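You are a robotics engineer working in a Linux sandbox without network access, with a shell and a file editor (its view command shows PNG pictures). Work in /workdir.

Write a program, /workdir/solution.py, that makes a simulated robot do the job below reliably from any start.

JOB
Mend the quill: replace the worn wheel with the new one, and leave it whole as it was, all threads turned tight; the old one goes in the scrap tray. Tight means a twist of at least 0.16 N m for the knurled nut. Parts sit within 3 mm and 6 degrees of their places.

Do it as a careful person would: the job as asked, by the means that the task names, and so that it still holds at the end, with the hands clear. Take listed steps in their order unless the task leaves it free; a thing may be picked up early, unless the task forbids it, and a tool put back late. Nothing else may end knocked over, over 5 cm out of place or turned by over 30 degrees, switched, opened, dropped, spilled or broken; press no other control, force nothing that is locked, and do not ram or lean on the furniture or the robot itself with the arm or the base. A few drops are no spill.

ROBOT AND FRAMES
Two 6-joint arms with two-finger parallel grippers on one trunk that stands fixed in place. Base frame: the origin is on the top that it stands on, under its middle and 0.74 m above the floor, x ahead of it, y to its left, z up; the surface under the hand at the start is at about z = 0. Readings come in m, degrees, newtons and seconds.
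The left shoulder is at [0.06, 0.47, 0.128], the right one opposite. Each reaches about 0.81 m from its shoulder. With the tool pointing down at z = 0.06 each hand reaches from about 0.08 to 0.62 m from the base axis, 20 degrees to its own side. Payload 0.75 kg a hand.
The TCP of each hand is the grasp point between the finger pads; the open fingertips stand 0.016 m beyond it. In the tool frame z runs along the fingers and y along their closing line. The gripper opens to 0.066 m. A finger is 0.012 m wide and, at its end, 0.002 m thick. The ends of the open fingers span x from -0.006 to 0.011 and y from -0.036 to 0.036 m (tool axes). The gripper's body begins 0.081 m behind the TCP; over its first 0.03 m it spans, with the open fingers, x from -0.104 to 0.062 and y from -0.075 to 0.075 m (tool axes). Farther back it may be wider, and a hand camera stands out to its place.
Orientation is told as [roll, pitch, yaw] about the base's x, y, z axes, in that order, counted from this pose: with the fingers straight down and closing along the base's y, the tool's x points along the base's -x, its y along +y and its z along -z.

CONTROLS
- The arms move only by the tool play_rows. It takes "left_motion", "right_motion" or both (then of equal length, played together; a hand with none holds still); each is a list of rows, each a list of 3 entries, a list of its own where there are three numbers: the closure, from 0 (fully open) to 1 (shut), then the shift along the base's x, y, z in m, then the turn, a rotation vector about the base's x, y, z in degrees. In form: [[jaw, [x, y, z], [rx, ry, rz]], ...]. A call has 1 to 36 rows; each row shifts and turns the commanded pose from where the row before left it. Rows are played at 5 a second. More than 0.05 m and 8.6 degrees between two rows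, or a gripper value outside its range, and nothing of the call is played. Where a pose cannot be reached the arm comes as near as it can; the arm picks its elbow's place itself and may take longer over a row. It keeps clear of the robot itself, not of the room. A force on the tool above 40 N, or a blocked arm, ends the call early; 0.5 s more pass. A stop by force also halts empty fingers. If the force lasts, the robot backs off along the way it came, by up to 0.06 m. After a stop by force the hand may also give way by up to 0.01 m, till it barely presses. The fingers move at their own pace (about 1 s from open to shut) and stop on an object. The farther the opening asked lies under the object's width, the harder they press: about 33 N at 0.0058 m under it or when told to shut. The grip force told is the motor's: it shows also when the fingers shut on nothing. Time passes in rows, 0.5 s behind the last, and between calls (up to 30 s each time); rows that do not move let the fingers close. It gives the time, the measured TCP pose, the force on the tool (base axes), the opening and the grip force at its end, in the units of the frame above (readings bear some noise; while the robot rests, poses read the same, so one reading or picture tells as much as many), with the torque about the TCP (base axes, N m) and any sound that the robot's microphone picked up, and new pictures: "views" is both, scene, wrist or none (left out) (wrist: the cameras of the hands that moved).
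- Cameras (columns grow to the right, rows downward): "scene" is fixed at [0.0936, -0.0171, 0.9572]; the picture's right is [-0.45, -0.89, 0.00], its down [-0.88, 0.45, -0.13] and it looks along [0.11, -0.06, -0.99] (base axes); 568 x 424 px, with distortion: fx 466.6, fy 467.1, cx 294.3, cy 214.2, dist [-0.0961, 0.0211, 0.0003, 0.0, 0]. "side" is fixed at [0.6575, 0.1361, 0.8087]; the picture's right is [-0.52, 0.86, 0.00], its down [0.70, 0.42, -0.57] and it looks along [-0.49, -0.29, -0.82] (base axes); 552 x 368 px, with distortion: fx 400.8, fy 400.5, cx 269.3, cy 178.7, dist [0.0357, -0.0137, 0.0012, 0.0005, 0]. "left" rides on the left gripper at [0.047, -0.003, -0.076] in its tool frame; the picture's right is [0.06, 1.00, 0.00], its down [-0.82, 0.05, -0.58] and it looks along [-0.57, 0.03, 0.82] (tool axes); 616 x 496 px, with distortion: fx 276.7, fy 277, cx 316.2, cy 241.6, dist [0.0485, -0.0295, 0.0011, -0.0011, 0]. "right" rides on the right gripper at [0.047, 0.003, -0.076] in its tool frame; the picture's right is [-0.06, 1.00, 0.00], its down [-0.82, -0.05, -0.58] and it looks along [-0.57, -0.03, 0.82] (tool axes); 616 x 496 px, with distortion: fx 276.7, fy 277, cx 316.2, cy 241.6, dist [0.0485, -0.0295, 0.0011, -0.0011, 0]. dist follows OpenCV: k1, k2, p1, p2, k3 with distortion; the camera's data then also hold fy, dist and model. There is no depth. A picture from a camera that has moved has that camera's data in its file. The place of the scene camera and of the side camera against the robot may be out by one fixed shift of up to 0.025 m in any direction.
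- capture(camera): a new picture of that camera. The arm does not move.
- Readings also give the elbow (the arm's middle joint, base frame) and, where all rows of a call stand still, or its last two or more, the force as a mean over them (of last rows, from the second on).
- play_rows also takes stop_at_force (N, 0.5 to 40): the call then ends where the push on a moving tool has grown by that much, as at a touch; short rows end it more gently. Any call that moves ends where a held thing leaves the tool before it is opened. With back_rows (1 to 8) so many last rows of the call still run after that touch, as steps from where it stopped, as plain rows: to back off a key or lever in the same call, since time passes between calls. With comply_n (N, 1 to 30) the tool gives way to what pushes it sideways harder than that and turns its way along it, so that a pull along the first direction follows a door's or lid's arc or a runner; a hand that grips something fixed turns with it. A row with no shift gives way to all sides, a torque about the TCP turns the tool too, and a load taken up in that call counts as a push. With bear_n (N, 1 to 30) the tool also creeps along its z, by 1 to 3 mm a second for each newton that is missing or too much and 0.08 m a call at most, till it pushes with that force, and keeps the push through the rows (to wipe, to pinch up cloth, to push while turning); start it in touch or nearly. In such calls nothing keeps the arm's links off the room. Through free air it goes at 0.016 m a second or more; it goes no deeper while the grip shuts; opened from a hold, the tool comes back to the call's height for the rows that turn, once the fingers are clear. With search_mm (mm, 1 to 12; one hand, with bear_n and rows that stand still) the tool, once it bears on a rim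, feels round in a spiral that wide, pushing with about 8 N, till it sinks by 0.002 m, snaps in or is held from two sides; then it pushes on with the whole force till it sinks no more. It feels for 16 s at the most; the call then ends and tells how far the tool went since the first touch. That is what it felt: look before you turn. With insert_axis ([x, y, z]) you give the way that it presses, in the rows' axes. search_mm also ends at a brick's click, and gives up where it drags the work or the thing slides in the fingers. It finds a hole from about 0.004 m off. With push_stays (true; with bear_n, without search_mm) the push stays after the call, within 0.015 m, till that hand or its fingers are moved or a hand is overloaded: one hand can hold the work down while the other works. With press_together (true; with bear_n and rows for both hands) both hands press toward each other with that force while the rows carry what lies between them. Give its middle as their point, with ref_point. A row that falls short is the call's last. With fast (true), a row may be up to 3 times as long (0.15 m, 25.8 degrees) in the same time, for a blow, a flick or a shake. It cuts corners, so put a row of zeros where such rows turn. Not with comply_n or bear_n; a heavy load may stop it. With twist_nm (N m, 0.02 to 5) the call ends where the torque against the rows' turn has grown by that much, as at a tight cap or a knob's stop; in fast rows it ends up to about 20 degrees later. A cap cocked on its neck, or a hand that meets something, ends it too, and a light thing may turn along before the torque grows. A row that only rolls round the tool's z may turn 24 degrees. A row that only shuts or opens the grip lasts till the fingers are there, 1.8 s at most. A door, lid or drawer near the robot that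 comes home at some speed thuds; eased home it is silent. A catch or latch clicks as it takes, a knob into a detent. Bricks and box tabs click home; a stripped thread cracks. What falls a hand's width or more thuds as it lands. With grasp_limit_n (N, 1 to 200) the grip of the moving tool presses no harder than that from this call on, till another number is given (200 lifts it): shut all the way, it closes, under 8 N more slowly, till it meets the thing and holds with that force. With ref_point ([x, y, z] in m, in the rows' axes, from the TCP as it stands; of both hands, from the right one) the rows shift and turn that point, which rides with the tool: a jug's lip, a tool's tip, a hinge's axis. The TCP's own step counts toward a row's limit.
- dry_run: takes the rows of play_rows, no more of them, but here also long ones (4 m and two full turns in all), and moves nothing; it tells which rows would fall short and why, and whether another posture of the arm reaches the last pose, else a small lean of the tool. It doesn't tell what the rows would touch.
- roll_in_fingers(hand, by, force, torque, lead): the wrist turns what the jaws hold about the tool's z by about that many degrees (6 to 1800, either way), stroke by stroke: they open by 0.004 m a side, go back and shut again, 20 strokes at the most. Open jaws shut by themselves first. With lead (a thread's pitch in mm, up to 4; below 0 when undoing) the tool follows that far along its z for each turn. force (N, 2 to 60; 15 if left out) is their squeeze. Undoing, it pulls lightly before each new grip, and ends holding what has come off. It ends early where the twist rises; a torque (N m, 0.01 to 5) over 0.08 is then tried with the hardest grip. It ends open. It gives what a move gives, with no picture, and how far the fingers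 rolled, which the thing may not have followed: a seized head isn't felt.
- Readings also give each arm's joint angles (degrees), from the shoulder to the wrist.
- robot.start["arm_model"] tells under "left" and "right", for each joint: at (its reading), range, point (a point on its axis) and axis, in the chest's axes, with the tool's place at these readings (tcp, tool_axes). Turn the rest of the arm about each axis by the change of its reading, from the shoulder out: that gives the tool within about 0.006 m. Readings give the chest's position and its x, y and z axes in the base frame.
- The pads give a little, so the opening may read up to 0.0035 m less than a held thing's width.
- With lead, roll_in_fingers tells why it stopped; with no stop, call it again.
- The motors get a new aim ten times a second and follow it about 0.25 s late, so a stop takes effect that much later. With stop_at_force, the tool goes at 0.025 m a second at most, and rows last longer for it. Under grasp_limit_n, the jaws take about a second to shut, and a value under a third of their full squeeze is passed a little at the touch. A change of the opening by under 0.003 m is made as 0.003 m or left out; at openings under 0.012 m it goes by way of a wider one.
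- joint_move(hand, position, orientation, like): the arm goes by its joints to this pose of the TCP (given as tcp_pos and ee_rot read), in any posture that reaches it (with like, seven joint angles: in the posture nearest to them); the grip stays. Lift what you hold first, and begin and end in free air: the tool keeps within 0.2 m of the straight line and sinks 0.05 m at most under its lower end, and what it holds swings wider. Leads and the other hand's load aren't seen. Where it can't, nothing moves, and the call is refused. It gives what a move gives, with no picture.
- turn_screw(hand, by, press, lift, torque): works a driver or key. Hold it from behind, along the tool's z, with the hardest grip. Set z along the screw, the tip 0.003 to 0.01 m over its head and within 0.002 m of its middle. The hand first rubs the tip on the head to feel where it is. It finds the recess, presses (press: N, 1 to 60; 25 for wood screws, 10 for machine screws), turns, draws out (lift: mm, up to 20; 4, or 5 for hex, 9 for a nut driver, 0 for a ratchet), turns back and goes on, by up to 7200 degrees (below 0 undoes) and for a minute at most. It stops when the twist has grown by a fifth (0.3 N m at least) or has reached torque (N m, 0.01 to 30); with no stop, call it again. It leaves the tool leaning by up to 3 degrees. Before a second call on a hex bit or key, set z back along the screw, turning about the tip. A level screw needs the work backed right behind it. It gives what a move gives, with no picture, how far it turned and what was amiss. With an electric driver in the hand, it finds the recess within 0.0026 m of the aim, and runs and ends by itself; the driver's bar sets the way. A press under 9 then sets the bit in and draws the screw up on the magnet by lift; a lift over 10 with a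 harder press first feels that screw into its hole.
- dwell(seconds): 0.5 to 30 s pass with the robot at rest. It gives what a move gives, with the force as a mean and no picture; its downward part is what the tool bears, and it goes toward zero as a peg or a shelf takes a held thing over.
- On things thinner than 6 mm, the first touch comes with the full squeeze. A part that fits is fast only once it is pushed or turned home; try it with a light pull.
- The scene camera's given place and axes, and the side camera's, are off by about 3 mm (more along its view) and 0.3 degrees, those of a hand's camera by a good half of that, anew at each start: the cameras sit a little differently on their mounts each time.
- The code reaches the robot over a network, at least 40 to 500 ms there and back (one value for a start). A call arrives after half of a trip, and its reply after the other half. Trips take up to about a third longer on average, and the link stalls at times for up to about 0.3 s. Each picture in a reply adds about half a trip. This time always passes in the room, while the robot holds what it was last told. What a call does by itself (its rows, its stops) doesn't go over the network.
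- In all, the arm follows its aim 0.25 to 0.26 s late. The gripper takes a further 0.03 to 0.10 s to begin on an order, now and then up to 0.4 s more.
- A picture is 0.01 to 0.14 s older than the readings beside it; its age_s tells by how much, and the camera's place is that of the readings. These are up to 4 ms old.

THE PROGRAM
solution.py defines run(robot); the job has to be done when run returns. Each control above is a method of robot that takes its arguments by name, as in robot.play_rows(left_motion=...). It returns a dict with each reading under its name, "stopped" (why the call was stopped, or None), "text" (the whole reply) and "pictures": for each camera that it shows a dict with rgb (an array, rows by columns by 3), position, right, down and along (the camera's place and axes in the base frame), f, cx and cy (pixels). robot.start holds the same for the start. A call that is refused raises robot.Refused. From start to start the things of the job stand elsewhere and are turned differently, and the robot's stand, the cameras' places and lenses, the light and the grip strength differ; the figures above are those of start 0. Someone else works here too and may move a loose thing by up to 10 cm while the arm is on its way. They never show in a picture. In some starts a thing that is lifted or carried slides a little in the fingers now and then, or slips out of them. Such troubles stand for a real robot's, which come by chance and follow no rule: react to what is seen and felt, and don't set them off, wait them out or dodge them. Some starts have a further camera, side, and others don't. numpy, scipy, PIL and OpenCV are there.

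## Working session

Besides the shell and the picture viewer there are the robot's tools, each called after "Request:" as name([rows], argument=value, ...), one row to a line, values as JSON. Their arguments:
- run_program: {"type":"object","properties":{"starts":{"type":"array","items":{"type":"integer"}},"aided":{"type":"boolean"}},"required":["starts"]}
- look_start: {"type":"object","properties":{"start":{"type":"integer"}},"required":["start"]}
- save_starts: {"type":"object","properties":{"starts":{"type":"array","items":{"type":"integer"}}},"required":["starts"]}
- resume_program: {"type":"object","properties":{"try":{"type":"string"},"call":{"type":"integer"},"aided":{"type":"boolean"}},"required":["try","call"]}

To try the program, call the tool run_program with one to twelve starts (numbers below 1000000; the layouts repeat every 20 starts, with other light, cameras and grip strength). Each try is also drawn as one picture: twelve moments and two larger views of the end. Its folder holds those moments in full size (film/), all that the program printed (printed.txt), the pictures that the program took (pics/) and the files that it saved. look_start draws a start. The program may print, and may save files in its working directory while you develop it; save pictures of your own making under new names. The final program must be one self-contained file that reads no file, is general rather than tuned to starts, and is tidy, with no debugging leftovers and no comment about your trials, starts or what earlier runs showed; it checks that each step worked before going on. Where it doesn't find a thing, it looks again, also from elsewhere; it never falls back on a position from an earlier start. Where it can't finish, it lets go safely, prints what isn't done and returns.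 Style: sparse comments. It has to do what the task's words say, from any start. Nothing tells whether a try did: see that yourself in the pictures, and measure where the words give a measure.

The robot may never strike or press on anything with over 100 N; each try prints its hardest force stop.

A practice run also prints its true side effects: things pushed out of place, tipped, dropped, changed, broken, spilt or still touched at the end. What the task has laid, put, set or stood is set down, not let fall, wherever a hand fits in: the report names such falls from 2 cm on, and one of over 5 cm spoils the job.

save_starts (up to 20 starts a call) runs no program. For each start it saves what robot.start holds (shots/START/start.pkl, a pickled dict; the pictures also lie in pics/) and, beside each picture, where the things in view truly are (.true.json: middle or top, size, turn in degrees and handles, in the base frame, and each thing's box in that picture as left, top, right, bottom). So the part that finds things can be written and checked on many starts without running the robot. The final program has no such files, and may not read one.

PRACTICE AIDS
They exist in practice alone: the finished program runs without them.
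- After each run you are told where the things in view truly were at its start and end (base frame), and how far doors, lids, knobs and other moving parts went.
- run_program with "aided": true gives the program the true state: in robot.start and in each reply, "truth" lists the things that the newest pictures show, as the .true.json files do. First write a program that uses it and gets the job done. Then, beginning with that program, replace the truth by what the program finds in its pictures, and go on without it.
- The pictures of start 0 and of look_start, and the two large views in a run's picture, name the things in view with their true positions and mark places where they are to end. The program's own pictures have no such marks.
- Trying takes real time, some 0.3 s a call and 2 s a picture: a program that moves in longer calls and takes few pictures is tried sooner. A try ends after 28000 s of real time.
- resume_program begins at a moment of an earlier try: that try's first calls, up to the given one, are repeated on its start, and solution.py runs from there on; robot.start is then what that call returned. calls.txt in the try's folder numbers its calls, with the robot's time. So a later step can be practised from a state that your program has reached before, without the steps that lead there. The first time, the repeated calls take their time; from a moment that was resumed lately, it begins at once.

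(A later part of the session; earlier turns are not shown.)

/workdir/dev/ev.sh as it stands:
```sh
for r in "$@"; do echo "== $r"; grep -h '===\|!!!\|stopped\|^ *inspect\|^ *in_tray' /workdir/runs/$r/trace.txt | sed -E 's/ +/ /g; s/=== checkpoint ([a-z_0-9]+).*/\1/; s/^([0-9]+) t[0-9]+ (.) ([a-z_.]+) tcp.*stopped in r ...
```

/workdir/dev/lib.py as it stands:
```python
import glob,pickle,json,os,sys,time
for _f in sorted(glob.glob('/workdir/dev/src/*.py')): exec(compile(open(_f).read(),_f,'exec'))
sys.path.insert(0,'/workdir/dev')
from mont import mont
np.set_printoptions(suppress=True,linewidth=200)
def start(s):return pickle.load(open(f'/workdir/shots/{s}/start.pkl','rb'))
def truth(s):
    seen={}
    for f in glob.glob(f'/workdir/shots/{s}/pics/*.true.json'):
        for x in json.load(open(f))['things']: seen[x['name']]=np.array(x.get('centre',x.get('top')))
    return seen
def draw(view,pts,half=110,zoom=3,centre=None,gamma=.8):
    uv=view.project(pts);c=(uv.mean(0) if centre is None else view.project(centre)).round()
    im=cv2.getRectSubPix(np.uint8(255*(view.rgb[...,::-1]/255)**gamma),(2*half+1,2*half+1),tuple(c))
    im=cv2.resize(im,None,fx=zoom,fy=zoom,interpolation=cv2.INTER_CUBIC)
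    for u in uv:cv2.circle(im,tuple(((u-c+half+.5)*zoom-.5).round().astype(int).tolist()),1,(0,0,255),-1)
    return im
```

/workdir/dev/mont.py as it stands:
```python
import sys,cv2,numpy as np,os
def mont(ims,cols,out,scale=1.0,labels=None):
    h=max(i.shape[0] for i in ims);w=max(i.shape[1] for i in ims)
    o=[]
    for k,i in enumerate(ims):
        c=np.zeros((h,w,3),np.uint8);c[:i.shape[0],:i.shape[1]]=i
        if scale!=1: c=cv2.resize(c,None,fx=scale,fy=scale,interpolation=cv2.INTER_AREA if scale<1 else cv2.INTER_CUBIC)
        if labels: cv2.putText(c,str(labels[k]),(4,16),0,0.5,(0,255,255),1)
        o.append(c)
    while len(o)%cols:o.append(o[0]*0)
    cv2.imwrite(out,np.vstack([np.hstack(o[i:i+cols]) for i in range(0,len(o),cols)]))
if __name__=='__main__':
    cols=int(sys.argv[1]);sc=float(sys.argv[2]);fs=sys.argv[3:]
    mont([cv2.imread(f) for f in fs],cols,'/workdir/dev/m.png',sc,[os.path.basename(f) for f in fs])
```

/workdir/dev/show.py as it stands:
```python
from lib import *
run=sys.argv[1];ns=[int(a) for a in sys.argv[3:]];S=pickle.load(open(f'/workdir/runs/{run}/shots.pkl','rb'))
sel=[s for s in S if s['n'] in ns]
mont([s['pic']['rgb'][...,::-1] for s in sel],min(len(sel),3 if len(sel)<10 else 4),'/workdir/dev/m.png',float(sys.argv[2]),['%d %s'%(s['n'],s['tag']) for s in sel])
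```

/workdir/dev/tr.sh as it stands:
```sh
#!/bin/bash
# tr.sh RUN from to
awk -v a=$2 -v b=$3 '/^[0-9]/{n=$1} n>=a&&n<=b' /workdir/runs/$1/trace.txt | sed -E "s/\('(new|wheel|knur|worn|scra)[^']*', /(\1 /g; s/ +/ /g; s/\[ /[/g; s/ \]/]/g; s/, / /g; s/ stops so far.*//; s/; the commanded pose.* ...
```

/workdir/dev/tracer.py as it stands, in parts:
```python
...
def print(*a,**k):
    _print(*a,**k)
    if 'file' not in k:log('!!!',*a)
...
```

Request:
run_program(starts=[37,20,21,22,23,24,25,27,28,29,30,31], aided=true)

```text
start 37: the program ran to its end; ended at 453 s after 305 calls; force stops 0; side effects: none; picture: runs/017_start37/film.png
truly, at the start (base frame, m): new wheel middle [0.407, 0.365, 0.016], turned -35.0 degrees; wheel flange middle [0.315, 0.1, 0.113], turned -90.0 degrees; knurled nut middle [0.315, 0.1, 0.126], turned -90.0 degrees; worn wheel middle [0.315, 0.1, 0.092], turned -90.0 degrees; scrap tray top [0.256, -0.169, 0.004], turned -101.0 degrees; leaflet middle [0.616, 0.068, 0.133], turned -76.0 degrees; scrap tray middle [0.256, -0.169, 0.013], turned -101.0 degrees
truly, at the end (base frame, m): new wheel middle [0.315, 0.1, 0.092], turned -74.0 degrees; wheel flange middle [0.315, 0.1, 0.113], turned -90.0 degrees; knurled nut middle [0.25, 0.087, 0.016], turned 179.0 degrees; worn wheel middle [0.258, -0.169, 0.02], turned -98.0 degrees; scrap tray top [0.257, -0.167, 0.004], turned -101.0 degrees; dust mask middle [0.67, 0.59, 0.032], turned -65.0 degrees; tape measure middle [0.69, -0.37, 0.033], turned -120.0 degrees; scrap tray middle [0.257, -0.167, 0.013], turned -101.0 degrees
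Trying again: the nut slipped out of the fingers
Stopped: the nut was not found
Not done: fitting the nut, tightening the nut

start 20: the program ran to its end; ended at 327 s after 229 calls; force stops 0; side effects: none; picture: runs/017_start20/film.png
truly, at the start (base frame, m): new wheel middle [0.254, 0.09, 0.016], turned -34.0 degrees; wheel flange middle [0.265, -0.05, 0.113], turned -90.0 degrees; knurled nut middle [0.265, -0.05, 0.126], turned -90.0 degrees; worn wheel middle [0.265, -0.05, 0.092], turned -90.0 degrees; scrap tray top [0.228, -0.232, 0.004], turned -60.0 degrees; scrap tray middle [0.228, -0.232, 0.013], turned -60.0 degrees; leaflet middle [0.558, -0.137, 0.133], turned -103.0 degrees
truly, at the end (base frame, m): new wheel middle [0.254, 0.09, 0.016], turned -34.0 degrees; wheel flange middle [0.19, -0.121, 0.005], turned -79.0 degrees; knurled nut middle [0.131, -0.07, 0.008], turned 138.0 degrees; worn wheel middle [0.11, -0.095, 0.025], turned 163.0 degrees; scrap tray top [0.239, -0.252, 0.004], turned -56.0 degrees; dust mask middle [0.62, 0.44, 0.032], turned -65.0 degrees; tape measure middle [0.64, -0.52, 0.033], turned -120.0 degrees; scrap tray middle [0.239, -0.252, 0.013], turned -56.0 degrees; leaflet middle [0.558, -0.137, 0.133], turned -103.0 degrees; desk calendar middle [0.63, 0.82, 0.065], turned -105.0 degrees
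Trying again: the nut slipped out of the fingers
Trying again: the nut slipped out of the fingers
Trying again: the flange slipped out of the fingers
Trying again: something is in the way of the worn wheel
Stopped: chaos: gave up
Not done: putting it in the scrap tray, fitting the new wheel, fitting the flange, fitting the nut, tightening the nut

start 21: the program ran to its end; ended at 387 s after 289 calls; force stops 0; side effects: none; picture: runs/017_start21/film.png
truly, at the start (base frame, m): new wheel middle [0.397, 0.139, 0.016], turned 11.0 degrees; wheel flange middle [0.265, 0.1, 0.113], turned -90.0 degrees; knurled nut middle [0.265, 0.1, 0.126], turned -90.0 degrees; worn wheel middle [0.265, 0.1, 0.092], turned -90.0 degrees; scrap tray top [0.337, -0.171, 0.004], turned -100.0 degrees; scrap tray middle [0.337, -0.171, 0.013], turned -100.0 degrees; leaflet middle [0.59, 0.011, 0.133], turned -97.0 degrees
truly, at the end (base frame, m): new wheel middle [0.265, 0.1, 0.092], turned -45.0 degrees; wheel flange middle [0.265, 0.1, 0.113], turned -89.0 degrees; knurled nut middle [0.141, 0.396, 0.016], turned 45.0 degrees; worn wheel middle [0.341, -0.17, 0.02], turned -112.0 degrees; scrap tray top [0.337, -0.171, 0.004], turned -100.0 degrees; dust mask middle [0.62, 0.59, 0.032], turned -65.0 degrees; tape measure middle [0.64, -0.37, 0.033], turned -120.0 degrees; scrap tray middle [0.337, -0.171, 0.013], turned -100.0 degrees; torch middle [0.63, -0.78, 0.022], turned -78.0 degrees
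Trying again: the nut slipped out of the fingers
Stopped: the nut was not found
Not done: fitting the nut, tightening the nut

start 22: the program ran to its end; ended at 973 s after 643 calls; force stops 0; side effects: none; picture: runs/017_start22/film.png
truly, at the start (base frame, m): new wheel middle [0.298, 0.144, 0.016], turned -136.0 degrees; wheel flange middle [0.315, 0.05, 0.113], turned -90.0 degrees; knurled nut middle [0.315, 0.05, 0.126], turned -90.0 degrees; worn wheel middle [0.315, 0.05, 0.092], turned -90.0 degrees; scrap tray top [0.291, -0.139, 0.004], turned -87.0 degrees; scrap tray middle [0.291, -0.139, 0.013], turned -87.0 degrees; leaflet middle [0.547, -0.008, 0.133], turned -80.0 degrees
truly, at the end (base frame, m): new wheel middle [0.315, 0.05, 0.092], turned -120.0 degrees; wheel flange middle [0.315, 0.05, 0.113], turned -92.0 degrees; knurled nut middle [0.315, 0.05, 0.126], turned 176.0 degrees; worn wheel middle [0.294, -0.139, 0.02], turned -101.0 degrees; scrap tray top [0.292, -0.137, 0.004], turned -87.0 degrees; dust mask middle [0.67, 0.54, 0.032], turned -65.0 degrees; tape measure middle [0.69, -0.42, 0.033], turned -120.0 degrees; scrap tray middle [0.292, -0.137, 0.013], turned -87.0 degrees
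Trying again: the nut could not be made out
Trying again: the nut could not be made out
Trying again: the nut slipped out of the fingers
Trying again: the nut slipped out of the fingers
Trying again: the nut slipped out of the fingers
Trying again: the nut slipped out of the fingers
Trying again: the nut slipped out of the fingers
Trying again: the nut slipped out of the fingers
Trying again: the nut slipped out of the fingers
Trying again: the nut slipped out of the fingers
The quill is mended and the worn wheel is in the scrap tray.

start 23: the program ran to its end; ended at 613 s after 419 calls; force stops 3, the hardest at 55 N; side effects: none; picture: runs/017_start23/film.png
truly, at the start (base frame, m): new wheel middle [0.381, 0.127, 0.016], turned -167.0 degrees; wheel flange middle [0.265, 0.05, 0.113], turned -90.0 degrees; knurled nut middle [0.265, 0.05, 0.126], turned -90.0 degrees; worn wheel middle [0.265, 0.05, 0.092], turned -90.0 degrees; scrap tray top [0.3, -0.25, 0.004], turned -105.0 degrees; leaflet middle [0.567, 0.132, 0.133], turned -83.0 degrees; scrap tray middle [0.3, -0.25, 0.013], turned -105.0 degrees
truly, at the end (base frame, m): new wheel middle [0.265, 0.05, 0.092], turned 124.0 degrees; wheel flange middle [0.235, 0.112, 0.015], turned -86.0 degrees; knurled nut middle [0.282, 0.208, 0.008], turned 163.0 degrees; worn wheel middle [0.305, -0.252, 0.02], turned -118.0 degrees; scrap tray top [0.303, -0.248, 0.004], turned -105.0 degrees; dust mask middle [0.62, 0.54, 0.032], turned -65.0 degrees; tape measure middle [0.64, -0.42, 0.033], turned -120.0 degrees; scrap tray middle [0.303, -0.248, 0.013], turned -105.0 degrees; leaflet middle [0.567, 0.132, 0.133], turned -83.0 degrees
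Trying again: the flange slipped out of the fingers
Trying again: the new wheel slipped out of the fingers
Trying again: the flange slipped out of the fingers
Trying again: the flange slipped out of the fingers
Trying again: the flange slipped out of the fingers
Trying again: the flange slipped out of the fingers
Trying again: the flange slipped out of the fingers
Stopped: the flange was not found
Not done: fitting the flange, fitting the nut, tightening the nut

start 24: the program ran to its end; ended at 567 s after 359 calls; force stops 0; side effects: none; picture: runs/017_start24/film.png
truly, at the start (base frame, m): new wheel middle [0.368, 0.286, 0.016], turned 178.0 degrees; wheel flange middle [0.315, 0.05, 0.113], turned -90.0 degrees; knurled nut middle [0.315, 0.05, 0.126], turned -90.0 degrees; worn wheel middle [0.315, 0.05, 0.092], turned -90.0 degrees; scrap tray top [0.305, -0.183, 0.004], turned -126.0 degrees; scrap tray middle [0.305, -0.183, 0.013], turned -126.0 degrees; leaflet middle [0.563, -0.033, 0.133], turned -102.0 degrees
truly, at the end (base frame, m): new wheel middle [0.315, 0.05, 0.092], turned 150.0 degrees; wheel flange middle [0.315, 0.05, 0.113], turned -127.0 degrees; knurled nut middle [0.258, 0.0, 0.014], turned -163.0 degrees; worn wheel middle [0.302, -0.185, 0.02], turned -106.0 degrees; scrap tray top [0.307, -0.182, 0.004], turned -126.0 degrees; dust mask middle [0.67, 0.54, 0.032], turned -65.0 degrees; tape measure middle [0.69, -0.42, 0.033], turned -120.0 degrees; scrap tray middle [0.307, -0.182, 0.013], turned -126.0 degrees
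Trying again: the nut slipped out of the fingers
Trying again: the nut slipped out of the fingers
Trying again: the nut slipped out of the fingers
Stopped: the nut was not found
Not done: fitting the nut, tightening the nut

start 25: the program ran to its end; ended at 447 s after 280 calls; force stops 0; side effects: none; picture: runs/017_start25/film.png
truly, at the start (base frame, m): new wheel middle [0.361, 0.223, 0.016], turned 133.0 degrees; wheel flange middle [0.315, 0.05, 0.113], turned -90.0 degrees; knurled nut middle [0.315, 0.05, 0.126], turned -90.0 degrees; worn wheel middle [0.315, 0.05, 0.092], turned -90.0 degrees; scrap tray top [0.233, -0.161, 0.004], turned -100.0 degrees; scrap tray middle [0.233, -0.161, 0.013], turned -100.0 degrees; leaflet middle [0.611, 0.047, 0.133], turned -96.0 degrees
truly, at the end (base frame, m): new wheel middle [0.315, 0.05, 0.092], turned 114.0 degrees; wheel flange middle [0.222, 0.047, 0.005], turned -112.0 degrees; knurled nut middle [0.21, 0.172, 0.008], turned 85.0 degrees; worn wheel middle [0.233, -0.162, 0.02], turned -92.0 degrees; scrap tray top [0.234, -0.159, 0.004], turned -100.0 degrees; dust mask middle [0.67, 0.54, 0.032], turned -65.0 degrees; tape measure middle [0.69, -0.42, 0.033], turned -120.0 degrees; scrap tray middle [0.234, -0.159, 0.013], turned -100.0 degrees
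Trying again: the flange slipped out of the fingers
Trying again: the flange slipped out of the fingers
Trying again: the flange slipped out of the fingers
Stopped: the flange lies where no hand gets at it
Not done: fitting the flange, fitting the nut, tightening the nut

start 27: the program ran to its end; ended at 315 s after 218 calls; force stops 0; side effects: qw worn was dropped, not set down; picture: runs/017_start27/film.png
truly, at the start (base frame, m): new wheel middle [0.316, 0.301, 0.016], turned -105.0 degrees; wheel flange middle [0.315, 0.05, 0.113], turned -90.0 degrees; knurled nut middle [0.315, 0.05, 0.126], turned -90.0 degrees; worn wheel middle [0.315, 0.05, 0.092], turned -90.0 degrees; scrap tray top [0.306, -0.21, 0.004], turned -71.0 degrees; scrap tray middle [0.306, -0.21, 0.013], turned -71.0 degrees; leaflet middle [0.614, -0.044, 0.133], turned -80.0 degrees
truly, at the end (base frame, m): new wheel middle [0.316, 0.301, 0.016], turned -105.0 degrees; wheel flange middle [0.41, 0.182, 0.005], turned -72.0 degrees; knurled nut middle [0.167, 0.113, 0.008], turned 102.0 degrees; worn wheel middle [0.33, -0.043, 0.028], turned -24.0 degrees; scrap tray top [0.306, -0.21, 0.004], turned -71.0 degrees; dust mask middle [0.67, 0.54, 0.032], turned -65.0 degrees; tape measure middle [0.69, -0.42, 0.033], turned -120.0 degrees; scrap tray middle [0.306, -0.21, 0.013], turned -71.0 degrees
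Trying again: the worn wheel slipped out of the fingers
Stopped: the worn wheel was not found
Not done: putting it in the scrap tray, fitting the new wheel, fitting the flange, fitting the nut, tightening the nut

start 28: the program ran to its end; ended at 412 s after 306 calls; force stops 0; side effects: none; picture: runs/017_start28/film.png
truly, at the start (base frame, m): new wheel middle [0.399, 0.175, 0.016], turned 129.0 degrees; wheel flange middle [0.265, 0.1, 0.113], turned -90.0 degrees; knurled nut middle [0.265, 0.1, 0.126], turned -90.0 degrees; worn wheel middle [0.265, 0.1, 0.092], turned -90.0 degrees; scrap tray top [0.346, -0.15, 0.004], turned -64.0 degrees; scrap tray middle [0.346, -0.15, 0.013], turned -64.0 degrees; leaflet middle [0.576, 0.024, 0.133], turned -91.0 degrees
truly, at the end (base frame, m): 
Trying again: the nut slipped out of the fingers
Trying again: the nut slipped out of the fingers
Stopped: the nut lies where no hand gets at it
Not done: fitting the nut, tightening the nut

start 29: the program ran to its end; ended at 798 s after 451 calls; force stops 0; side effects: none; picture: runs/017_start29/film.png
truly, at the start (base frame, m): new wheel middle [0.291, 0.24, 0.016], turned -19.0 degrees; wheel flange middle [0.265, 0.0, 0.113], turned -90.0 degrees; knurled nut middle [0.265, 0.0, 0.126], turned -90.0 degrees; worn wheel middle [0.265, 0.0, 0.092], turned -90.0 degrees; scrap tray top [0.268, -0.289, 0.004], turned -78.0 degrees; leaflet middle [0.533, -0.136, 0.133], turned -94.0 degrees; scrap tray middle [0.268, -0.289, 0.013], turned -78.0 degrees
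truly, at the end (base frame, m): new wheel middle [0.265, 0.0, 0.092], turned -42.0 degrees; wheel flange middle [0.265, 0.0, 0.113], turned -78.0 degrees; knurled nut middle [0.265, 0.0, 0.126], turned 113.0 degrees; worn wheel middle [0.283, -0.332, 0.02], turned 148.0 degrees; scrap tray top [0.268, -0.291, 0.004], turned -78.0 degrees; dust mask middle [0.62, 0.49, 0.032], turned -65.0 degrees; tape measure middle [0.64, -0.47, 0.033], turned -120.0 degrees; scrap tray middle [0.268, -0.291, 0.013], turned -78.0 degrees; leaflet middle [0.533, -0.136, 0.133], turned -94.0 degrees
Trying again: the worn wheel slipped out of the fingers
Trying again: the worn wheel slipped out of the fingers
Trying again: the worn wheel slipped out of the fingers
The quill is mended and the worn wheel is in the scrap tray.

start 30: the program ran to its end; ended at 612 s after 410 calls; force stops 0; side effects: qw worn was dropped, not set down; picture: runs/017_start30/film.png
truly, at the start (base frame, m): new wheel middle [0.248, 0.239, 0.016], turned 79.0 degrees; wheel flange middle [0.265, 0.1, 0.113], turned -90.0 degrees; knurled nut middle [0.265, 0.1, 0.126], turned -90.0 degrees; worn wheel middle [0.265, 0.1, 0.092], turned -90.0 degrees; scrap tray top [0.163, -0.08, 0.004], turned -71.0 degrees; leaflet middle [0.509, 0.166, 0.133], turned -86.0 degrees
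truly, at the end (base frame, m): new wheel middle [0.265, 0.1, 0.092], turned -59.0 degrees; wheel flange middle [0.265, 0.1, 0.113], turned -89.0 degrees; knurled nut middle [0.265, 0.1, 0.126], turned 127.0 degrees; worn wheel middle [0.166, -0.124, 0.02], turned -85.0 degrees; scrap tray top [0.163, -0.08, 0.004], turned -71.0 degrees; dust mask middle [0.62, 0.59, 0.032], turned -65.0 degrees; tape measure middle [0.64, -0.37, 0.033], turned -120.0 degrees; leaflet middle [0.509, 0.166, 0.133], turned -86.0 degrees; torch middle [0.63, -0.78, 0.022], turned -78.0 degrees
Trying again: the worn wheel slipped out of the fingers
Trying again: the new wheel slipped out of the fingers
The quill is mended and the worn wheel is in the scrap tray.

start 31: the program ran to its end; ended at 425 s after 312 calls; force stops 0; side effects: none; picture: runs/017_start31/film.png
truly, at the start (base frame, m): new wheel middle [0.256, 0.315, 0.016], turned -75.0 degrees; wheel flange middle [0.215, 0.1, 0.113], turned -90.0 degrees; knurled nut middle [0.215, 0.1, 0.126], turned -90.0 degrees; worn wheel middle [0.215, 0.1, 0.092], turned -90.0 degrees; scrap tray top [0.268, -0.073, 0.004], turned -59.0 degrees; leaflet middle [0.499, -0.015, 0.133], turned -92.0 degrees; tape measure middle [0.59, -0.37, 0.033], turned -120.0 degrees
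truly, at the end (base frame, m): new wheel middle [0.215, 0.1, 0.092], turned -110.0 degrees; wheel flange middle [0.215, 0.1, 0.113], turned -90.0 degrees; knurled nut middle [0.135, 0.109, 0.008], turned -44.0 degrees; worn wheel middle [0.275, -0.095, 0.02], turned -104.0 degrees; scrap tray top [0.276, -0.091, 0.004], turned -53.0 degrees; dust mask middle [0.57, 0.59, 0.032], turned -65.0 degrees; tape measure middle [0.59, -0.37, 0.033], turned -120.0 degrees; torch middle [0.58, -0.78, 0.022], turned -78.0 degrees
Trying again: the nut slipped out of the fingers
Trying again: the nut slipped out of the fingers
Trying again: the new wheel could not be made out
Stopped: the nut lies where no hand gets at it
Not done: fitting the nut, tightening the nut
```

```bash
cd /workdir; for r in runs/017_*; do echo "${r#runs/017_}"; grep -h "LAND" $r/trace.txt | sed -E 's/LAND //; s/\.move//; s/array//; s/ +/ /g; s/[()]//g; s/(fit_on|remove)\.//' ; done | cut -c1-150; echo; grep -h "held thing left" runs/01[67]_*/trace.txt -H | cut -c1-140; grep -H "stopped" runs/017_start23/trace.txt | cut -c1-330
```

```text
start20
nut put_aside.travel [-0.018 -0.002 0.181] -> [[0. , 0. , 0.136], 0, [0.129, 0.144]] call 102
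nut put_aside.travel [-0.054 -0.013 0.182] -> [[-0.134, -0.021, 0.008], 0, [0.0, 0.015]] call 153
start21
nut put_aside.travel [0.013 0.098 0.156] -> [[-0.124, 0.296, 0.016], 90, [-0.007, 0.038]] call 105
start22
nut fetch.put_aside.travel [-0.189 -0.05 0.186] -> [[-0.194, -0.049, 0.008], 0, [0.0, 0.015]] call 358
nut fetch.put_aside.travel [-0.191 -0.048 0.161] -> [[-0.194, -0.049, 0.008], 0, [0.0, 0.015]] call 381
nut fetch.put_aside.travel [-0.171 -0.012 0.185] -> [[-0.176, -0.029, 0.008], 0, [0.0, 0.015]] call 405
nut fetch.put_aside.travel [-0.174 -0.033 0.16 ] -> [[-0.177, -0.03 , 0.008], 0, [0.0, 0.015]] call 428
nut fetch.put_aside.travel [-0.174 -0.033 0.181] -> [[-0.178, -0.03 , 0.008], 0, [0.0, 0.015]] call 449
nut fetch.put_aside.travel [-0.165 0.007 0.069] -> [[-0.171, -0.009, 0.008], 0, [0.0, 0.015]] call 477
nut slide_on.travel [-0.171 -0.013 0.183] -> [[-0.171, -0.01 , 0.008], 0, [0.0, 0.015]] call 504
nut slide_on.travel [-0.172 -0.012 0.186] -> [[-0.177, -0.003, 0.008], 0, [0.0, 0.015]] call 526
start23
flange put_aside.travel [-0.059 0.105 0.103] -> [[-0.059, 0.086, 0.005], 0, [0.0, 0.01]] call 126
flange fetch.put_aside.travel [-0.059 0.091 0.081] -> [[-0.064, 0.088, 0.005], 0, [0.0, 0.01]] call 270
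flange fetch.put_aside.travel [-0.084 0.145 0.07 ] -> [[-0.066, 0.093, 0.005], 0, [0.0, 0.01]] call 297
flange slide_on.travel [-0.01 0.015 0.174] -> [[-0.043, 0.144, 0.005], 0, [0.0, 0.01]] call 345
flange slide_on.travel [-0.04 0.146 0.091] -> [[-0.042, 0.145, 0.005], 0, [0.0, 0.01]] call 368
flange slide_on.travel [ 0.002 -0.001 0.173] -> [[-0.03 , 0.062, 0.015], 0, [0.01, 0.02]] call 396
start24
nut put_aside.travel [-0.026 0.006 0.178] -> [[0. , 0. , 0.136], 0, [0.129, 0.144]] call 105
nut put_aside.travel [-0.069 0.027 0.178] -> [[-0.082, -0.077, 0.008], 0, [0.0, 0.015]] call 144
nut slide_on.travel [-0.014 -0.021 0.185] -> [[-0.057, -0.05 , 0.014], 40, [-0.004, 0.032]] call 336
start25
flange put_aside.travel [-0. -0.001 0.188] -> [[0. , 0. , 0.113], 0, [0.108, 0.118]] call 129
flange put_aside.travel [-0.096 0. 0.165] -> [[0. , 0. , 0.113], 0, [0.108, 0.118]] call 153
flange put_aside.travel [-0.143 0.006 0.085] -> [[-0.093, -0.003, 0.005], 0, [0.0, 0.01]] call 176
start27
worn wheel scrap.travel [-0.026 -0.219 0.138] -> [[ 0.015, -0.093, 0.028], 90, [-0.008, 0.064]] call 194
start28
nut put_aside.travel [0.028 0.073 0.186] -> [[0.095, 0.053, 0.008], 0, [0.0, 0.015]] call 104
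nut slide_on.travel [0.058 0.03 0.181] -> [] call 305
start29
worn wheel strip.draw_off [-0.002 -0.001 0.15 ] -> [[0. , 0. , 0.092], 0, [0.076, 0.108]] call 180
worn wheel scrap.travel [-0.005 -0.188 0.144] -> [[ 0.009, -0.126, 0.016], 0, [0.0, 0.032]] call 216
worn wheel scrap.travel [-0.006 -0.271 0.101] -> [[ 0.018, -0.332, 0.02 ], 180, [0.004, 0.036]] call 243
start30
worn wheel scrap.travel [-0.12 -0.242 0.124] -> [[-0.099, -0.224, 0.02 ], 0, [0.004, 0.036]] call 189
new wheel slide_on.travel [-0.013 0.107 0.115] -> [[-0.015, 0.137, 0.016], 0, [0.0, 0.032]] call 213
start31
nut unscrew.draw_off [-0. -0.002 0.159] -> [[0. , 0. , 0.136], 0, [0.129, 0.144]] call 99
nut put_aside.travel [-0.012 0.004 0.186] -> [[-0.08 , 0.009, 0.008], 0, [0.0, 0.015]] call 134
start37
nut put_aside.travel [-0.075 0.007 0.185] -> [[-0.065, -0.013, 0.016], 90, [-0.006, 0.039]] call 108

runs/017_start20/trace.txt:170 t248 r remove.put_aside.travel.move           tcp [-102.7  -23.2  190.2] yaw -3 tilt [ 2.4 -1.2] F [-1.3 -4.1
runs/017_start23/trace.txt:193 t296 l fit_on.slide_on.travel.move            tcp [115.1  74.4  70.6] yaw 2 tilt [-0.5  0.2] F [ 2.9 -3.3  2.
runs/017_start23/trace.txt:193 t296 l fit_on.slide_on.travel.move            tcp [115.1  74.4  70.6] yaw 2 tilt [-0.5  0.2] F [ 2.9 -3.3  2.4] Tz 0.04 op 0.0 23.6 stopped in row 1 (left hand): the held thing left the tool; the commanded pose is now the measured one
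runs/017_start23/trace.txt:257 t381 l fetch.pick.take.settle                 tcp [-59.5  92.1  21.6] yaw -66 tilt [  8.  -18.3] F [-1.2 -0.2  4.5] Tz 0.1 op 0.0618 0.1 stopped in row 2 (left hand): the force on the tool passed its limit at 55 N (the readings are from after the stop); the commanded pose is now the measured one st
runs/017_start23/trace.txt:284 t418 l fetch.pick.take.settle                 tcp [-65.8  93.5  21.7] yaw -56 tilt [ 11.  -16.5] F [-0.4 -0.6  3.6] Tz 0.18 op 0.0618 0.1 stopped in row 2 (left hand): the force on the tool passed its limit at 44 N (the readings are from after the stop); the commanded pose is now the measured one s
runs/017_start23/trace.txt:310 t453 l fetch.pick.take.settle                 tcp [-67.   98.1  21.4] yaw -56 tilt [ 10.6 -16.3] F [ 0.3 -1.8  3.9] Tz 0.14 op 0.0616 0.1 stopped in row 2 (left hand): the force on the tool passed its limit at 40 N (the readings are from after the stop); the commanded pose is now the measured one s
```

```bash
cd /workdir && bash dev/ev.sh 017_start20 017_start31 | cut -c1-700; n=$(grep -B1 -m1 "in the way" runs/017_start20/trace.txt | grep -o "^[0-9]*" | tail -1); dev/tr.sh 017_start20 $((n-14)) $((n+16)) 200 | grep -v "learn\|sight True" | sed -E 's/truth.*\(scra/truth (scra/; s/ax \[[^]]*\]//; s/Tz.*//' 
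```

```text
== 017_start20
remove_nut_3|i:nut -0.0013|!!! Trying again: the nut slipped out of the fingers|recover_nut_97|i:nut 0.0097|remove_nut_102|i:nut 0.0094|!!! Trying again: the nut slipped out of the fingers|recover_nut_148|i:nut None|remove_fla_153|i:flange -0.0003|STOP 170 remove.put_aside.travel.move the held thing left the t|!!! Trying again: the flange slipped out of the fingers|recover_fla_170|i:flange None|remove_wor_173|i:worn wheel -0.0006|scrap_wor_196|!!! Trying again: something is in the way of the worn wheel|!!! Stopped: chaos: gave up|!!! Not done: putting it in the scrap tray, fitting the new wheel, fitting the flange, fitting the nut, tightening the nut|
== 017_start31
remove_nut_3|i:nut -0.0008|!!! Trying again: the nut slipped out of the fingers|recover_nut_93|i:nut 0.0094|remove_nut_99|i:nut 0.0100|!!! Trying again: the nut slipped out of the fingers|recover_nut_129|i:nut None|remove_fla_134|i:flange -0.0002|remove_wor_162|i:worn wheel -0.0006|scrap_wor_200|tray True 0.8222|fit_on_new_220|!!! Trying again: the new wheel could not be made out|recover_new_226|i:new wheel None|fit_on_new_230|slide_on_new_247|i:new wheel -0.0005|fit_on_fla_274|slide_on_fla_287|i:flange -0.0006|fit_on_nut_310|!!! Stopped: the nut lies where no hand gets at it|!!! Not done: fitting the nut, tightening the nut|
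197 t280 r scrap.travel.move tcp [-47.9 -201.5 112.2] yaw 64 tilt [0.3 1.8] foot [-47.2 -199.6 83.3]  F [5.4 7.6 -0.5] 
 travel miss [-0.7 2.57 15.28 1.79 -0.26 -0.18]
198 t281 r scrap.examine.look tcp [-48.3 -202.8 111.8] yaw 64 tilt [0.2 1.8] foot [-47.6 -200.9 83.]  F [6. 8.3 -0.3] 
 truth (scra [0.235 -0.255 0.013] 0)]
 fit worn wheel moved [0.63 -0.08 13.28 -0.04 -7.82 0.] share 0.54
199 t284 r views.park.travel.move tcp [127.1 -439.1 246.1] yaw 1 tilt [-0.6 -0.2] foot [128. -439.2 217.1]  F [-10.2 2. -7.9] 
 travel miss [3.17 -1.79 -3.94 -0.23 0.64 0.52]
200 capture
 notice_tray True [0.23533333 -0.26266667]
 stance [50. 0.]
201 t287 r scrap.travel.move tcp [-46.9 -220.6 99.1] yaw 50 tilt [0. 0.2] foot [-46.1 -219.6 70.2]  F [1.1 0.7 4.] 
 travel miss [-2.78 2.38 2.16 0.18 -0.03 -0.57]
202 t288 r scrap.examine.look tcp [-47.3 -219.7 98.2] yaw 50 tilt [-0.1 0.1] foot [-46.5 -218.7 69.3]  F [1.2 0. 4.9] 
 truth (scra [0.235 -0.255 0.013] 0)]
 fit worn wheel moved [0.53 -0.04 13.12 -0.05 -12.26 0.01] share 0.54
203 t289 r scrap.travel.move tcp [-29.9 -211. 78.8] yaw 50 tilt [0.1 -0.2] foot [-29. -210.2 49.9]  F [-6.6 -7.1 -2.9] 
 travel miss [-0.43 -1.83 1.86 -0.18 -0.14 -0.08]
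204 t290 r scrap.put.lower.move tcp [-28.9 -211.1 68.6] yaw 51 tilt [0.2 -0.2] foot [-28.1 -210.3 39.7]  F [3.2 0.3 3.1] 
205 t292 r scrap.put.lower.move tcp [-32.1 -210.9 58.4] yaw 51 tilt [-0.3 0.] foot [-31.5 -209.9 29.5]  F [0.3 1.5 3.6] 
206 t293 r scrap.put.lower.move tcp [-32.3 -212.1 49.4] yaw 50 tilt [-0.4 0.1] foot [-31.8 -211.1 20.5]  F [-4.4 -2.7 17.4] 
207 t294 r scrap.put.lower.relax tcp [-32.3 -212.1 49.5] yaw 50 tilt [-0.3 0.2] foot [-31.6 -211.1 20.6]  F [3. 4.4 4.3] 
 lower left 8.5
208 t295 r scrap.put.lower.move tcp [-31. -210.8 49.2] yaw 50 tilt [-0. 0.6] foot [-30.2 -209.6 20.3]  F [-8.3 -7.5 12.8] 
209 t296 r scrap.put.lower.move tcp [-28.8 -208.3 48.1] yaw 50 tilt [0.3 0.2] foot [-27.8 -207.3 19.2]  F [-8.9 -11.5 16.7] 
210 t297 r scrap.put.lower.relax tcp [-28.6 -208.3 48.2] yaw 50 tilt [0.3 0.2] foot [-27.7 -207.3 19.3]  F [-1.8 -1.4 5.1] 
 lower left 27.2
211 t298 r scrap.put.lift.move tcp [-28.6 -209.1 75.] yaw 51 tilt [0.1 -0.2] foot [-27.8 -208.3 46.1]  F [-0.8 0.2 -9.3] 
!!! Trying again: something is in the way of the worn wheel
!!! Stopped: chaos: gave up
 stance [-38. 0.]
212 t304 r clear_hands.put_aside.travel.move tcp [-155.8 -44. 68.9] yaw -38 tilt [0.4 -2.2] foot [-154.6 -45.8 40.1]  F [0.9 1.9 2.2] 
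 travel miss [1.17 -0.71 -5. -2.25 -0.45 -0.11]
213 t304 r clear_hands.put_aside.examine.look tcp [-156. -44. 67.8] yaw -38 tilt [0.4 -2.2] foot [-154.9 -45.8 38.9]  F [0. 2.7 4.] 
 truth (scra [0.239 -0.252 0.013] 0)]
 fit worn wheel moved [0.89 -0.03 12.22 -0.05 -15.14 0.01] share 0.49
 notice new wheel False [0.253 0.085 0.032]
214 t306 r put_aside.put.lower.move tcp [-154.9 -44. 60.4] yaw -37 tilt [0.3 -0.1] foot [-153.8 -44.8 31.5]  F [0.7 12.4 -2.6] 
215 t307 r put_aside.put.lower.move tcp [-157.6 -43.2 59.1] yaw -38 tilt [-0. 0.8] foot [-156.7 -43.6 30.2]  F [0.5 -2.6 19.9] 
216 t308 r put_aside.put.lower.relax tcp [-157.8 -43.1 59.2] yaw -38 tilt [-0. 0.8] foot [-156.8 -43.5 30.3]  F [-0.1 0.9 1.9] 
 lower left 22.2
217 t309 r put_aside.put.lift.move tcp [-157.6 -41.8 89.4] yaw -38 tilt [0.1 1.] foot [-156.6 -42.1 60.5]  F [0.2 -0.1 -9.1] 
218 t311 r withdraw.lower.move tcp [-157.5 -41.7 84.3] yaw -38 tilt [0.2 1.] F [1.6 2.2 2.4] 
219 t312 r withdraw.lower.move tcp [-157.5 -42.7 77.6] yaw -38 tilt [0.1 0.9] F [0.5 2.1 3.6] 
220 t313 r withdraw.lower.move tcp [-157.5 -43.4 71.2] yaw -38 tilt [-0.2 0.8] F [-0.1 2.4 3.9] 
221 t314 r withdraw.lower.move tcp [-158.8 -43.5 64.3] yaw -38 tilt [-0. 0.8] F [0.1 1.2 3.5] 
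222 t316 r withdraw.lower.move tcp [-158.7 -43.7 59.1] yaw -38 tilt [0. 0.9] F [-1.7 -1.6 11.] 
223 t317 r withdraw.lower.move tcp [-158.9 -43.4 57.4] yaw -38 tilt [0. 1.4] F [-3.3 -2. 23.3] 
224 t318 r withdraw.lower.relax tcp [-159. -43.3 57.5] yaw -38 tilt [0.2 1.4] F [0.8 4. 0.6] 
 lower left 57.4
225 t319 r withdraw.grip tcp [-159.4 -43.2 57.5] yaw -38 tilt [0.1 1.5] F [1.7 7.9 1.1] 
226 t320 r withdraw.clear_hands.grip tcp [-159.4 -43.4 57.4] yaw -38 tilt [0.1 1.5] F [1.5 6.5 0.5] 
227 t321 r withdraw.clear_hands.lift.move tcp [-159.8 -41.9 118.8] yaw -38 tilt [0.2 1.5] F [0.1 -0.6 -6.9] 
```

```bash
cd /workdir && grep -h "truth" runs/017_start20/trace.txt | tail -4 | cut -c1-250; grep -h -A3 "examine.look" runs/01[3467]_*/trace.txt | grep "fit " | sed -E 's/[][]//g' | awk '{n=NF; x=$(n-7);z=$(n-5);p=$(n-3);s=$n; if(z>2.5||z<-2.5||x>2.5||x<-2.5||p>4||p<-4||s<.6)print $2,x,z,p,s}' | tr '\n' ';'; grep -h -A3 "examine.look" runs/01[3467]_*/trace.txt | grep -c "fit "; cd dev; python show.py 017_start20 0.8 198 202 213
```

```text
   truth [('new wh', [0.254, 0.09, 0.016], 0), ('wheel ', [0.19, -0.121, 0.005], 0), ('knurle', [0.131, -0.071, 0.008], 0), ('worn w', [0.265, -0.05, 0.092], 0), ('scrap ', [0.235, -0.255, 0.013], 0)]
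   truth [('new wh', [0.254, 0.09, 0.016], 0), ('wheel ', [0.19, -0.121, 0.005], 0), ('knurle', [0.131, -0.071, 0.008], 0), ('worn w', [0.217, -0.251, 0.082], 1), ('scrap ', [0.235, -0.255, 0.013], 0)]
   truth [('new wh', [0.254, 0.09, 0.016], 0), ('wheel ', [0.19, -0.121, 0.005], 0), ('knurle', [0.131, -0.071, 0.008], 0), ('worn w', [0.218, -0.269, 0.068], 1), ('scrap ', [0.235, -0.255, 0.013], 0)]
   truth [('new wh', [0.254, 0.09, 0.016], 0), ('wheel ', [0.19, -0.121, 0.005], 0), ('knurle', [0.131, -0.071, 0.008], 0), ('worn w', [0.112, -0.095, 0.039], 2), ('scrap ', [0.239, -0.252, 0.013], 0)]
new -4.16 10.02 -6.25 0.48;new -4.02 10.3 -8.72 0.51;new -4.05 10.12 -8.27 0.51;new -4.1 10.11 -7.94 0.50;new -4.07 9.88 -7.75 0.49;new -4.12 9.9 -7.64 0.49;nut -0.61 -7.97 -0.7 0.86;flange -1.39 3.04 -3.79 0.47;nut 4.8 -8.89 6.38 0.29;nut 0.01 3.92 0.11 0.73;flange -0.5 3.64 1.86 0.92;nut 0.81 -4. -0.46 0.86;nut -0.57 4.97 -1.3 0.74;worn 0.63 13.28 -7.82 0.54;worn 0.53 13.12 -12.26 0.54;worn 0.89 12.22 -15.14 0.49;worn 2.35 2.82 -0.03 0.67;new -0.27 4.21 1.31 0.89;146
```

View /workdir/dev/m.png

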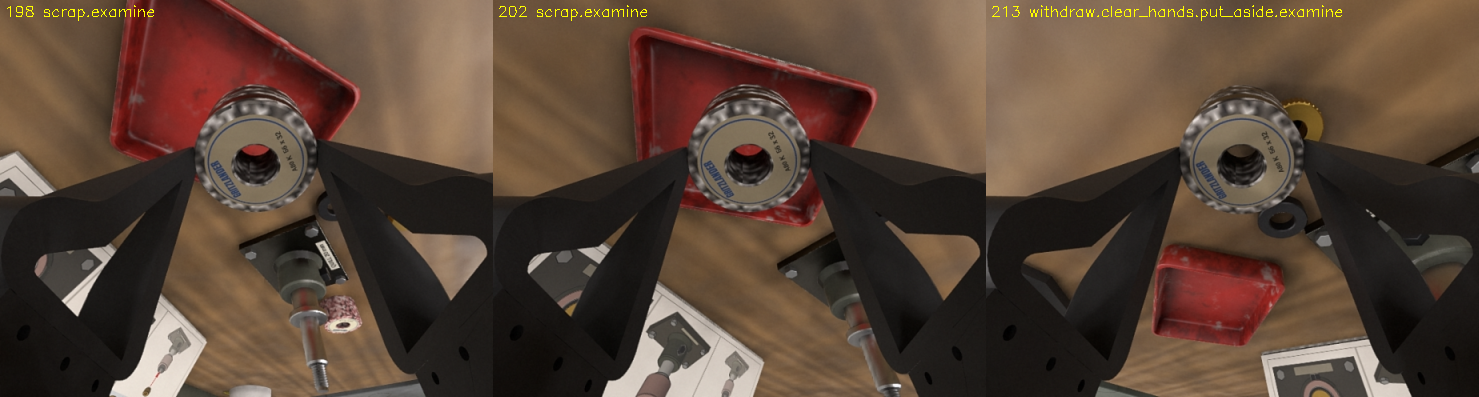

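```bash
cd /workdir && for r in runs/01[3467]_*; do grep -A3 "examine.look" $r/trace.txt | sed -E 's/[][]//g' | awk -v r=$r '/examine.look/{c=$1} / fit /{n=NF; x=$(n-7);z=$(n-5);p=$(n-3);s=$n; if(z>3.5||z<-2.5||s<.6)print r,c,$2,x,z,p,s}'; done; grep -B1 -A1 "could not be made" runs/017_start{22,31}/trace.txt | cut -c1-140; grep -h -B4 "could not be made" runs/017_start{22,31}/trace.txt | grep look | cut -c1-130
```

```text
runs/013_start0 257 new -4.16 10.02 -6.25 0.48
runs/013_start0 288 new -4.02 10.3 -8.72 0.51
runs/013_start0 318 new -4.05 10.12 -8.27 0.51
runs/013_start0 341 new -4.1 10.11 -7.94 0.50
runs/013_start0 365 new -4.07 9.88 -7.75 0.49
runs/013_start0 378 new -4.12 9.9 -7.64 0.49
runs/013_start19 99 nut -0.61 -7.97 -0.7 0.86
runs/013_start19 286 flange -1.39 3.04 -3.79 0.47
runs/013_start19 327 nut 4.8 -8.89 6.38 0.29
runs/013_start2 323 nut 0.01 3.92 0.11 0.73
runs/014_start11 239 flange -0.5 3.64 1.86 0.92
runs/014_start12 99 nut 0.81 -4. -0.46 0.86
runs/014_start18 309 nut -0.57 4.97 -1.3 0.74
runs/017_start20 198 worn 0.63 13.28 -7.82 0.54
runs/017_start20 202 worn 0.53 13.12 -12.26 0.54
runs/017_start20 213 worn 0.89 12.22 -15.14 0.49
runs/017_start23 215 new -0.27 4.21 1.31 0.89
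runs/017_start22/trace.txt-    fit nut moved [ 2.05 -0.73 -6.    0.    0.    0.  ] share 0.00
runs/017_start22/trace.txt:!!! Trying again: the nut could not be made out
runs/017_start22/trace.txt-=== checkpoint recover_nut_318 call 318
--
runs/017_start22/trace.txt-    fit nut moved [-6.47 -2.29 -5.4  -0.    0.    0.  ] share 0.41
runs/017_start22/trace.txt:!!! Trying again: the nut could not be made out
runs/017_start22/trace.txt-=== checkpoint recover_nut_330 call 330
--
runs/017_start31/trace.txt-    fit new wheel moved [ 2.16  5.71 11.82  0.    0.    0.  ] share 0.08
runs/017_start31/trace.txt:!!! Trying again: the new wheel could not be made out
runs/017_start31/trace.txt-=== checkpoint recover_new_226 call 226
318 t440 l fit_on.fetch.pick.look                 tcp [-162.5   -1.    46.7] yaw -68 tilt [ 0. -0.] F [-0.3 -1.2  3.6] Tz 0.02 op 
330 t463 l fit_on.fetch.pick.look                 tcp [-184.8  -42.7   47.6] yaw -153 tilt [-13.4  -6.7] F [ 0.5 -1.4  4.4] Tz -0.
226 t326 l fit_on.fetch.pick.look                 tcp [ 42.3 218.1  63.9] yaw -39 tilt [0.1 0.2] F [ 0.1 -0.2  4.4] Tz 0.02 op 0.0
```

```bash
cd /workdir/dev && cat > t1.py <<'E'
from lib import *
ims=[];tags=[]
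for run,ns in(('013_start0',(257,)),('013_start19',(286,327)),('017_start22',(318,330)),('017_start31',(226,))):
    S=pickle.load(open(f'/workdir/runs/{run}/shots.pkl','rb'))
    for s in S:
        if s['n'] in ns and 'cam' in s:
            ims.append(s['pic']['rgb'][...,::-1]);tags.append(run+' %d'%s['n'])
            print(run,s['n'],s['pose'][:3,3].round(3),[(t['name'][:4],t['centre'],t['tilt']) for t in s['truth'] if t['name'][:4] in('new ','knur','whee')])
mont(ims,3,'m.png',.8,tags)
E
python t1.py; cd ..; grep -h -B9 "could not be made" runs/017_start{22,31}/trace.txt | grep "truth\|notice" | cut -c1-150
```

```text
013_start0 257 [ 0.282 -0.044  0.18 ] [('new ', [0.27, -0.049, 0.163], 2), ('whee', [0.379, -0.163, 0.005], 0), ('knur', [0.109, -0.081, 0.008], 0)]
013_start19 286 [0.315 0.    0.178] [('new ', [0.315, 0.0, 0.092], 0), ('whee', [0.317, 0.004, 0.163], 1), ('knur', [0.202, -0.112, 0.008], 0)]
013_start19 327 [ 0.314 -0.004  0.177] [('new ', [0.315, 0.0, 0.092], 0), ('whee', [0.315, 0.0, 0.113], 0), ('knur', [0.316, 0.0, 0.165], 0)]
017_start22 318 [0.139 0.049 0.047] [('new ', [0.315, 0.05, 0.092], 0), ('whee', [0.315, 0.05, 0.113], 0), ('knur', [0.123, 0.001, 0.008], 0)]
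017_start22 330 [0.117 0.007 0.048] [('new ', [0.315, 0.05, 0.092], 0), ('whee', [0.315, 0.05, 0.113], 0), ('knur', [0.123, 0.001, 0.008], 0)]
017_start31 226 [0.268 0.32  0.064] [('new ', [0.315, 0.3, 0.016], 0), ('whee', [0.07, 0.167, 0.005], 0), ('knur', [0.135, 0.109, 0.008], 0)]
   truth [('new wh', [0.315, 0.05, 0.092], 0), ('wheel ', [0.315, 0.05, 0.113], 0), ('knurle', [0.154, 0.047, 0.008], 0), ('worn w', [0.294, -0.139, 0
    notice nut True [0.14  0.05  0.015]
   truth [('new wh', [0.315, 0.05, 0.092], 0), ('wheel ', [0.315, 0.05, 0.113], 0), ('knurle', [0.123, 0.001, 0.008], 0), ('worn w', [0.294, -0.139, 0
   truth [('new wh', [0.315, 0.05, 0.092], 0), ('wheel ', [0.315, 0.05, 0.113], 0), ('knurle', [0.123, 0.001, 0.008], 0), ('worn w', [0.294, -0.139, 0
    notice nut True [0.111 0.003 0.015]
   truth [('new wh', [0.315, 0.05, 0.092], 0), ('wheel ', [0.315, 0.05, 0.113], 0), ('knurle', [0.123, 0.001, 0.008], 0), ('worn w', [0.294, -0.139, 0
   truth [('new wh', [0.256, 0.315, 0.016], 0), ('wheel ', [0.07, 0.167, 0.005], 0), ('knurle', [0.135, 0.109, 0.008], 0), ('worn w', [0.275, -0.095, 
    notice new wheel True [0.268 0.319 0.032]
   truth [('new wh', [0.315, 0.3, 0.016], 0), ('wheel ', [0.07, 0.167, 0.005], 0), ('knurle', [0.135, 0.109, 0.008], 0), ('worn w', [0.275, -0.095, 0.
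```

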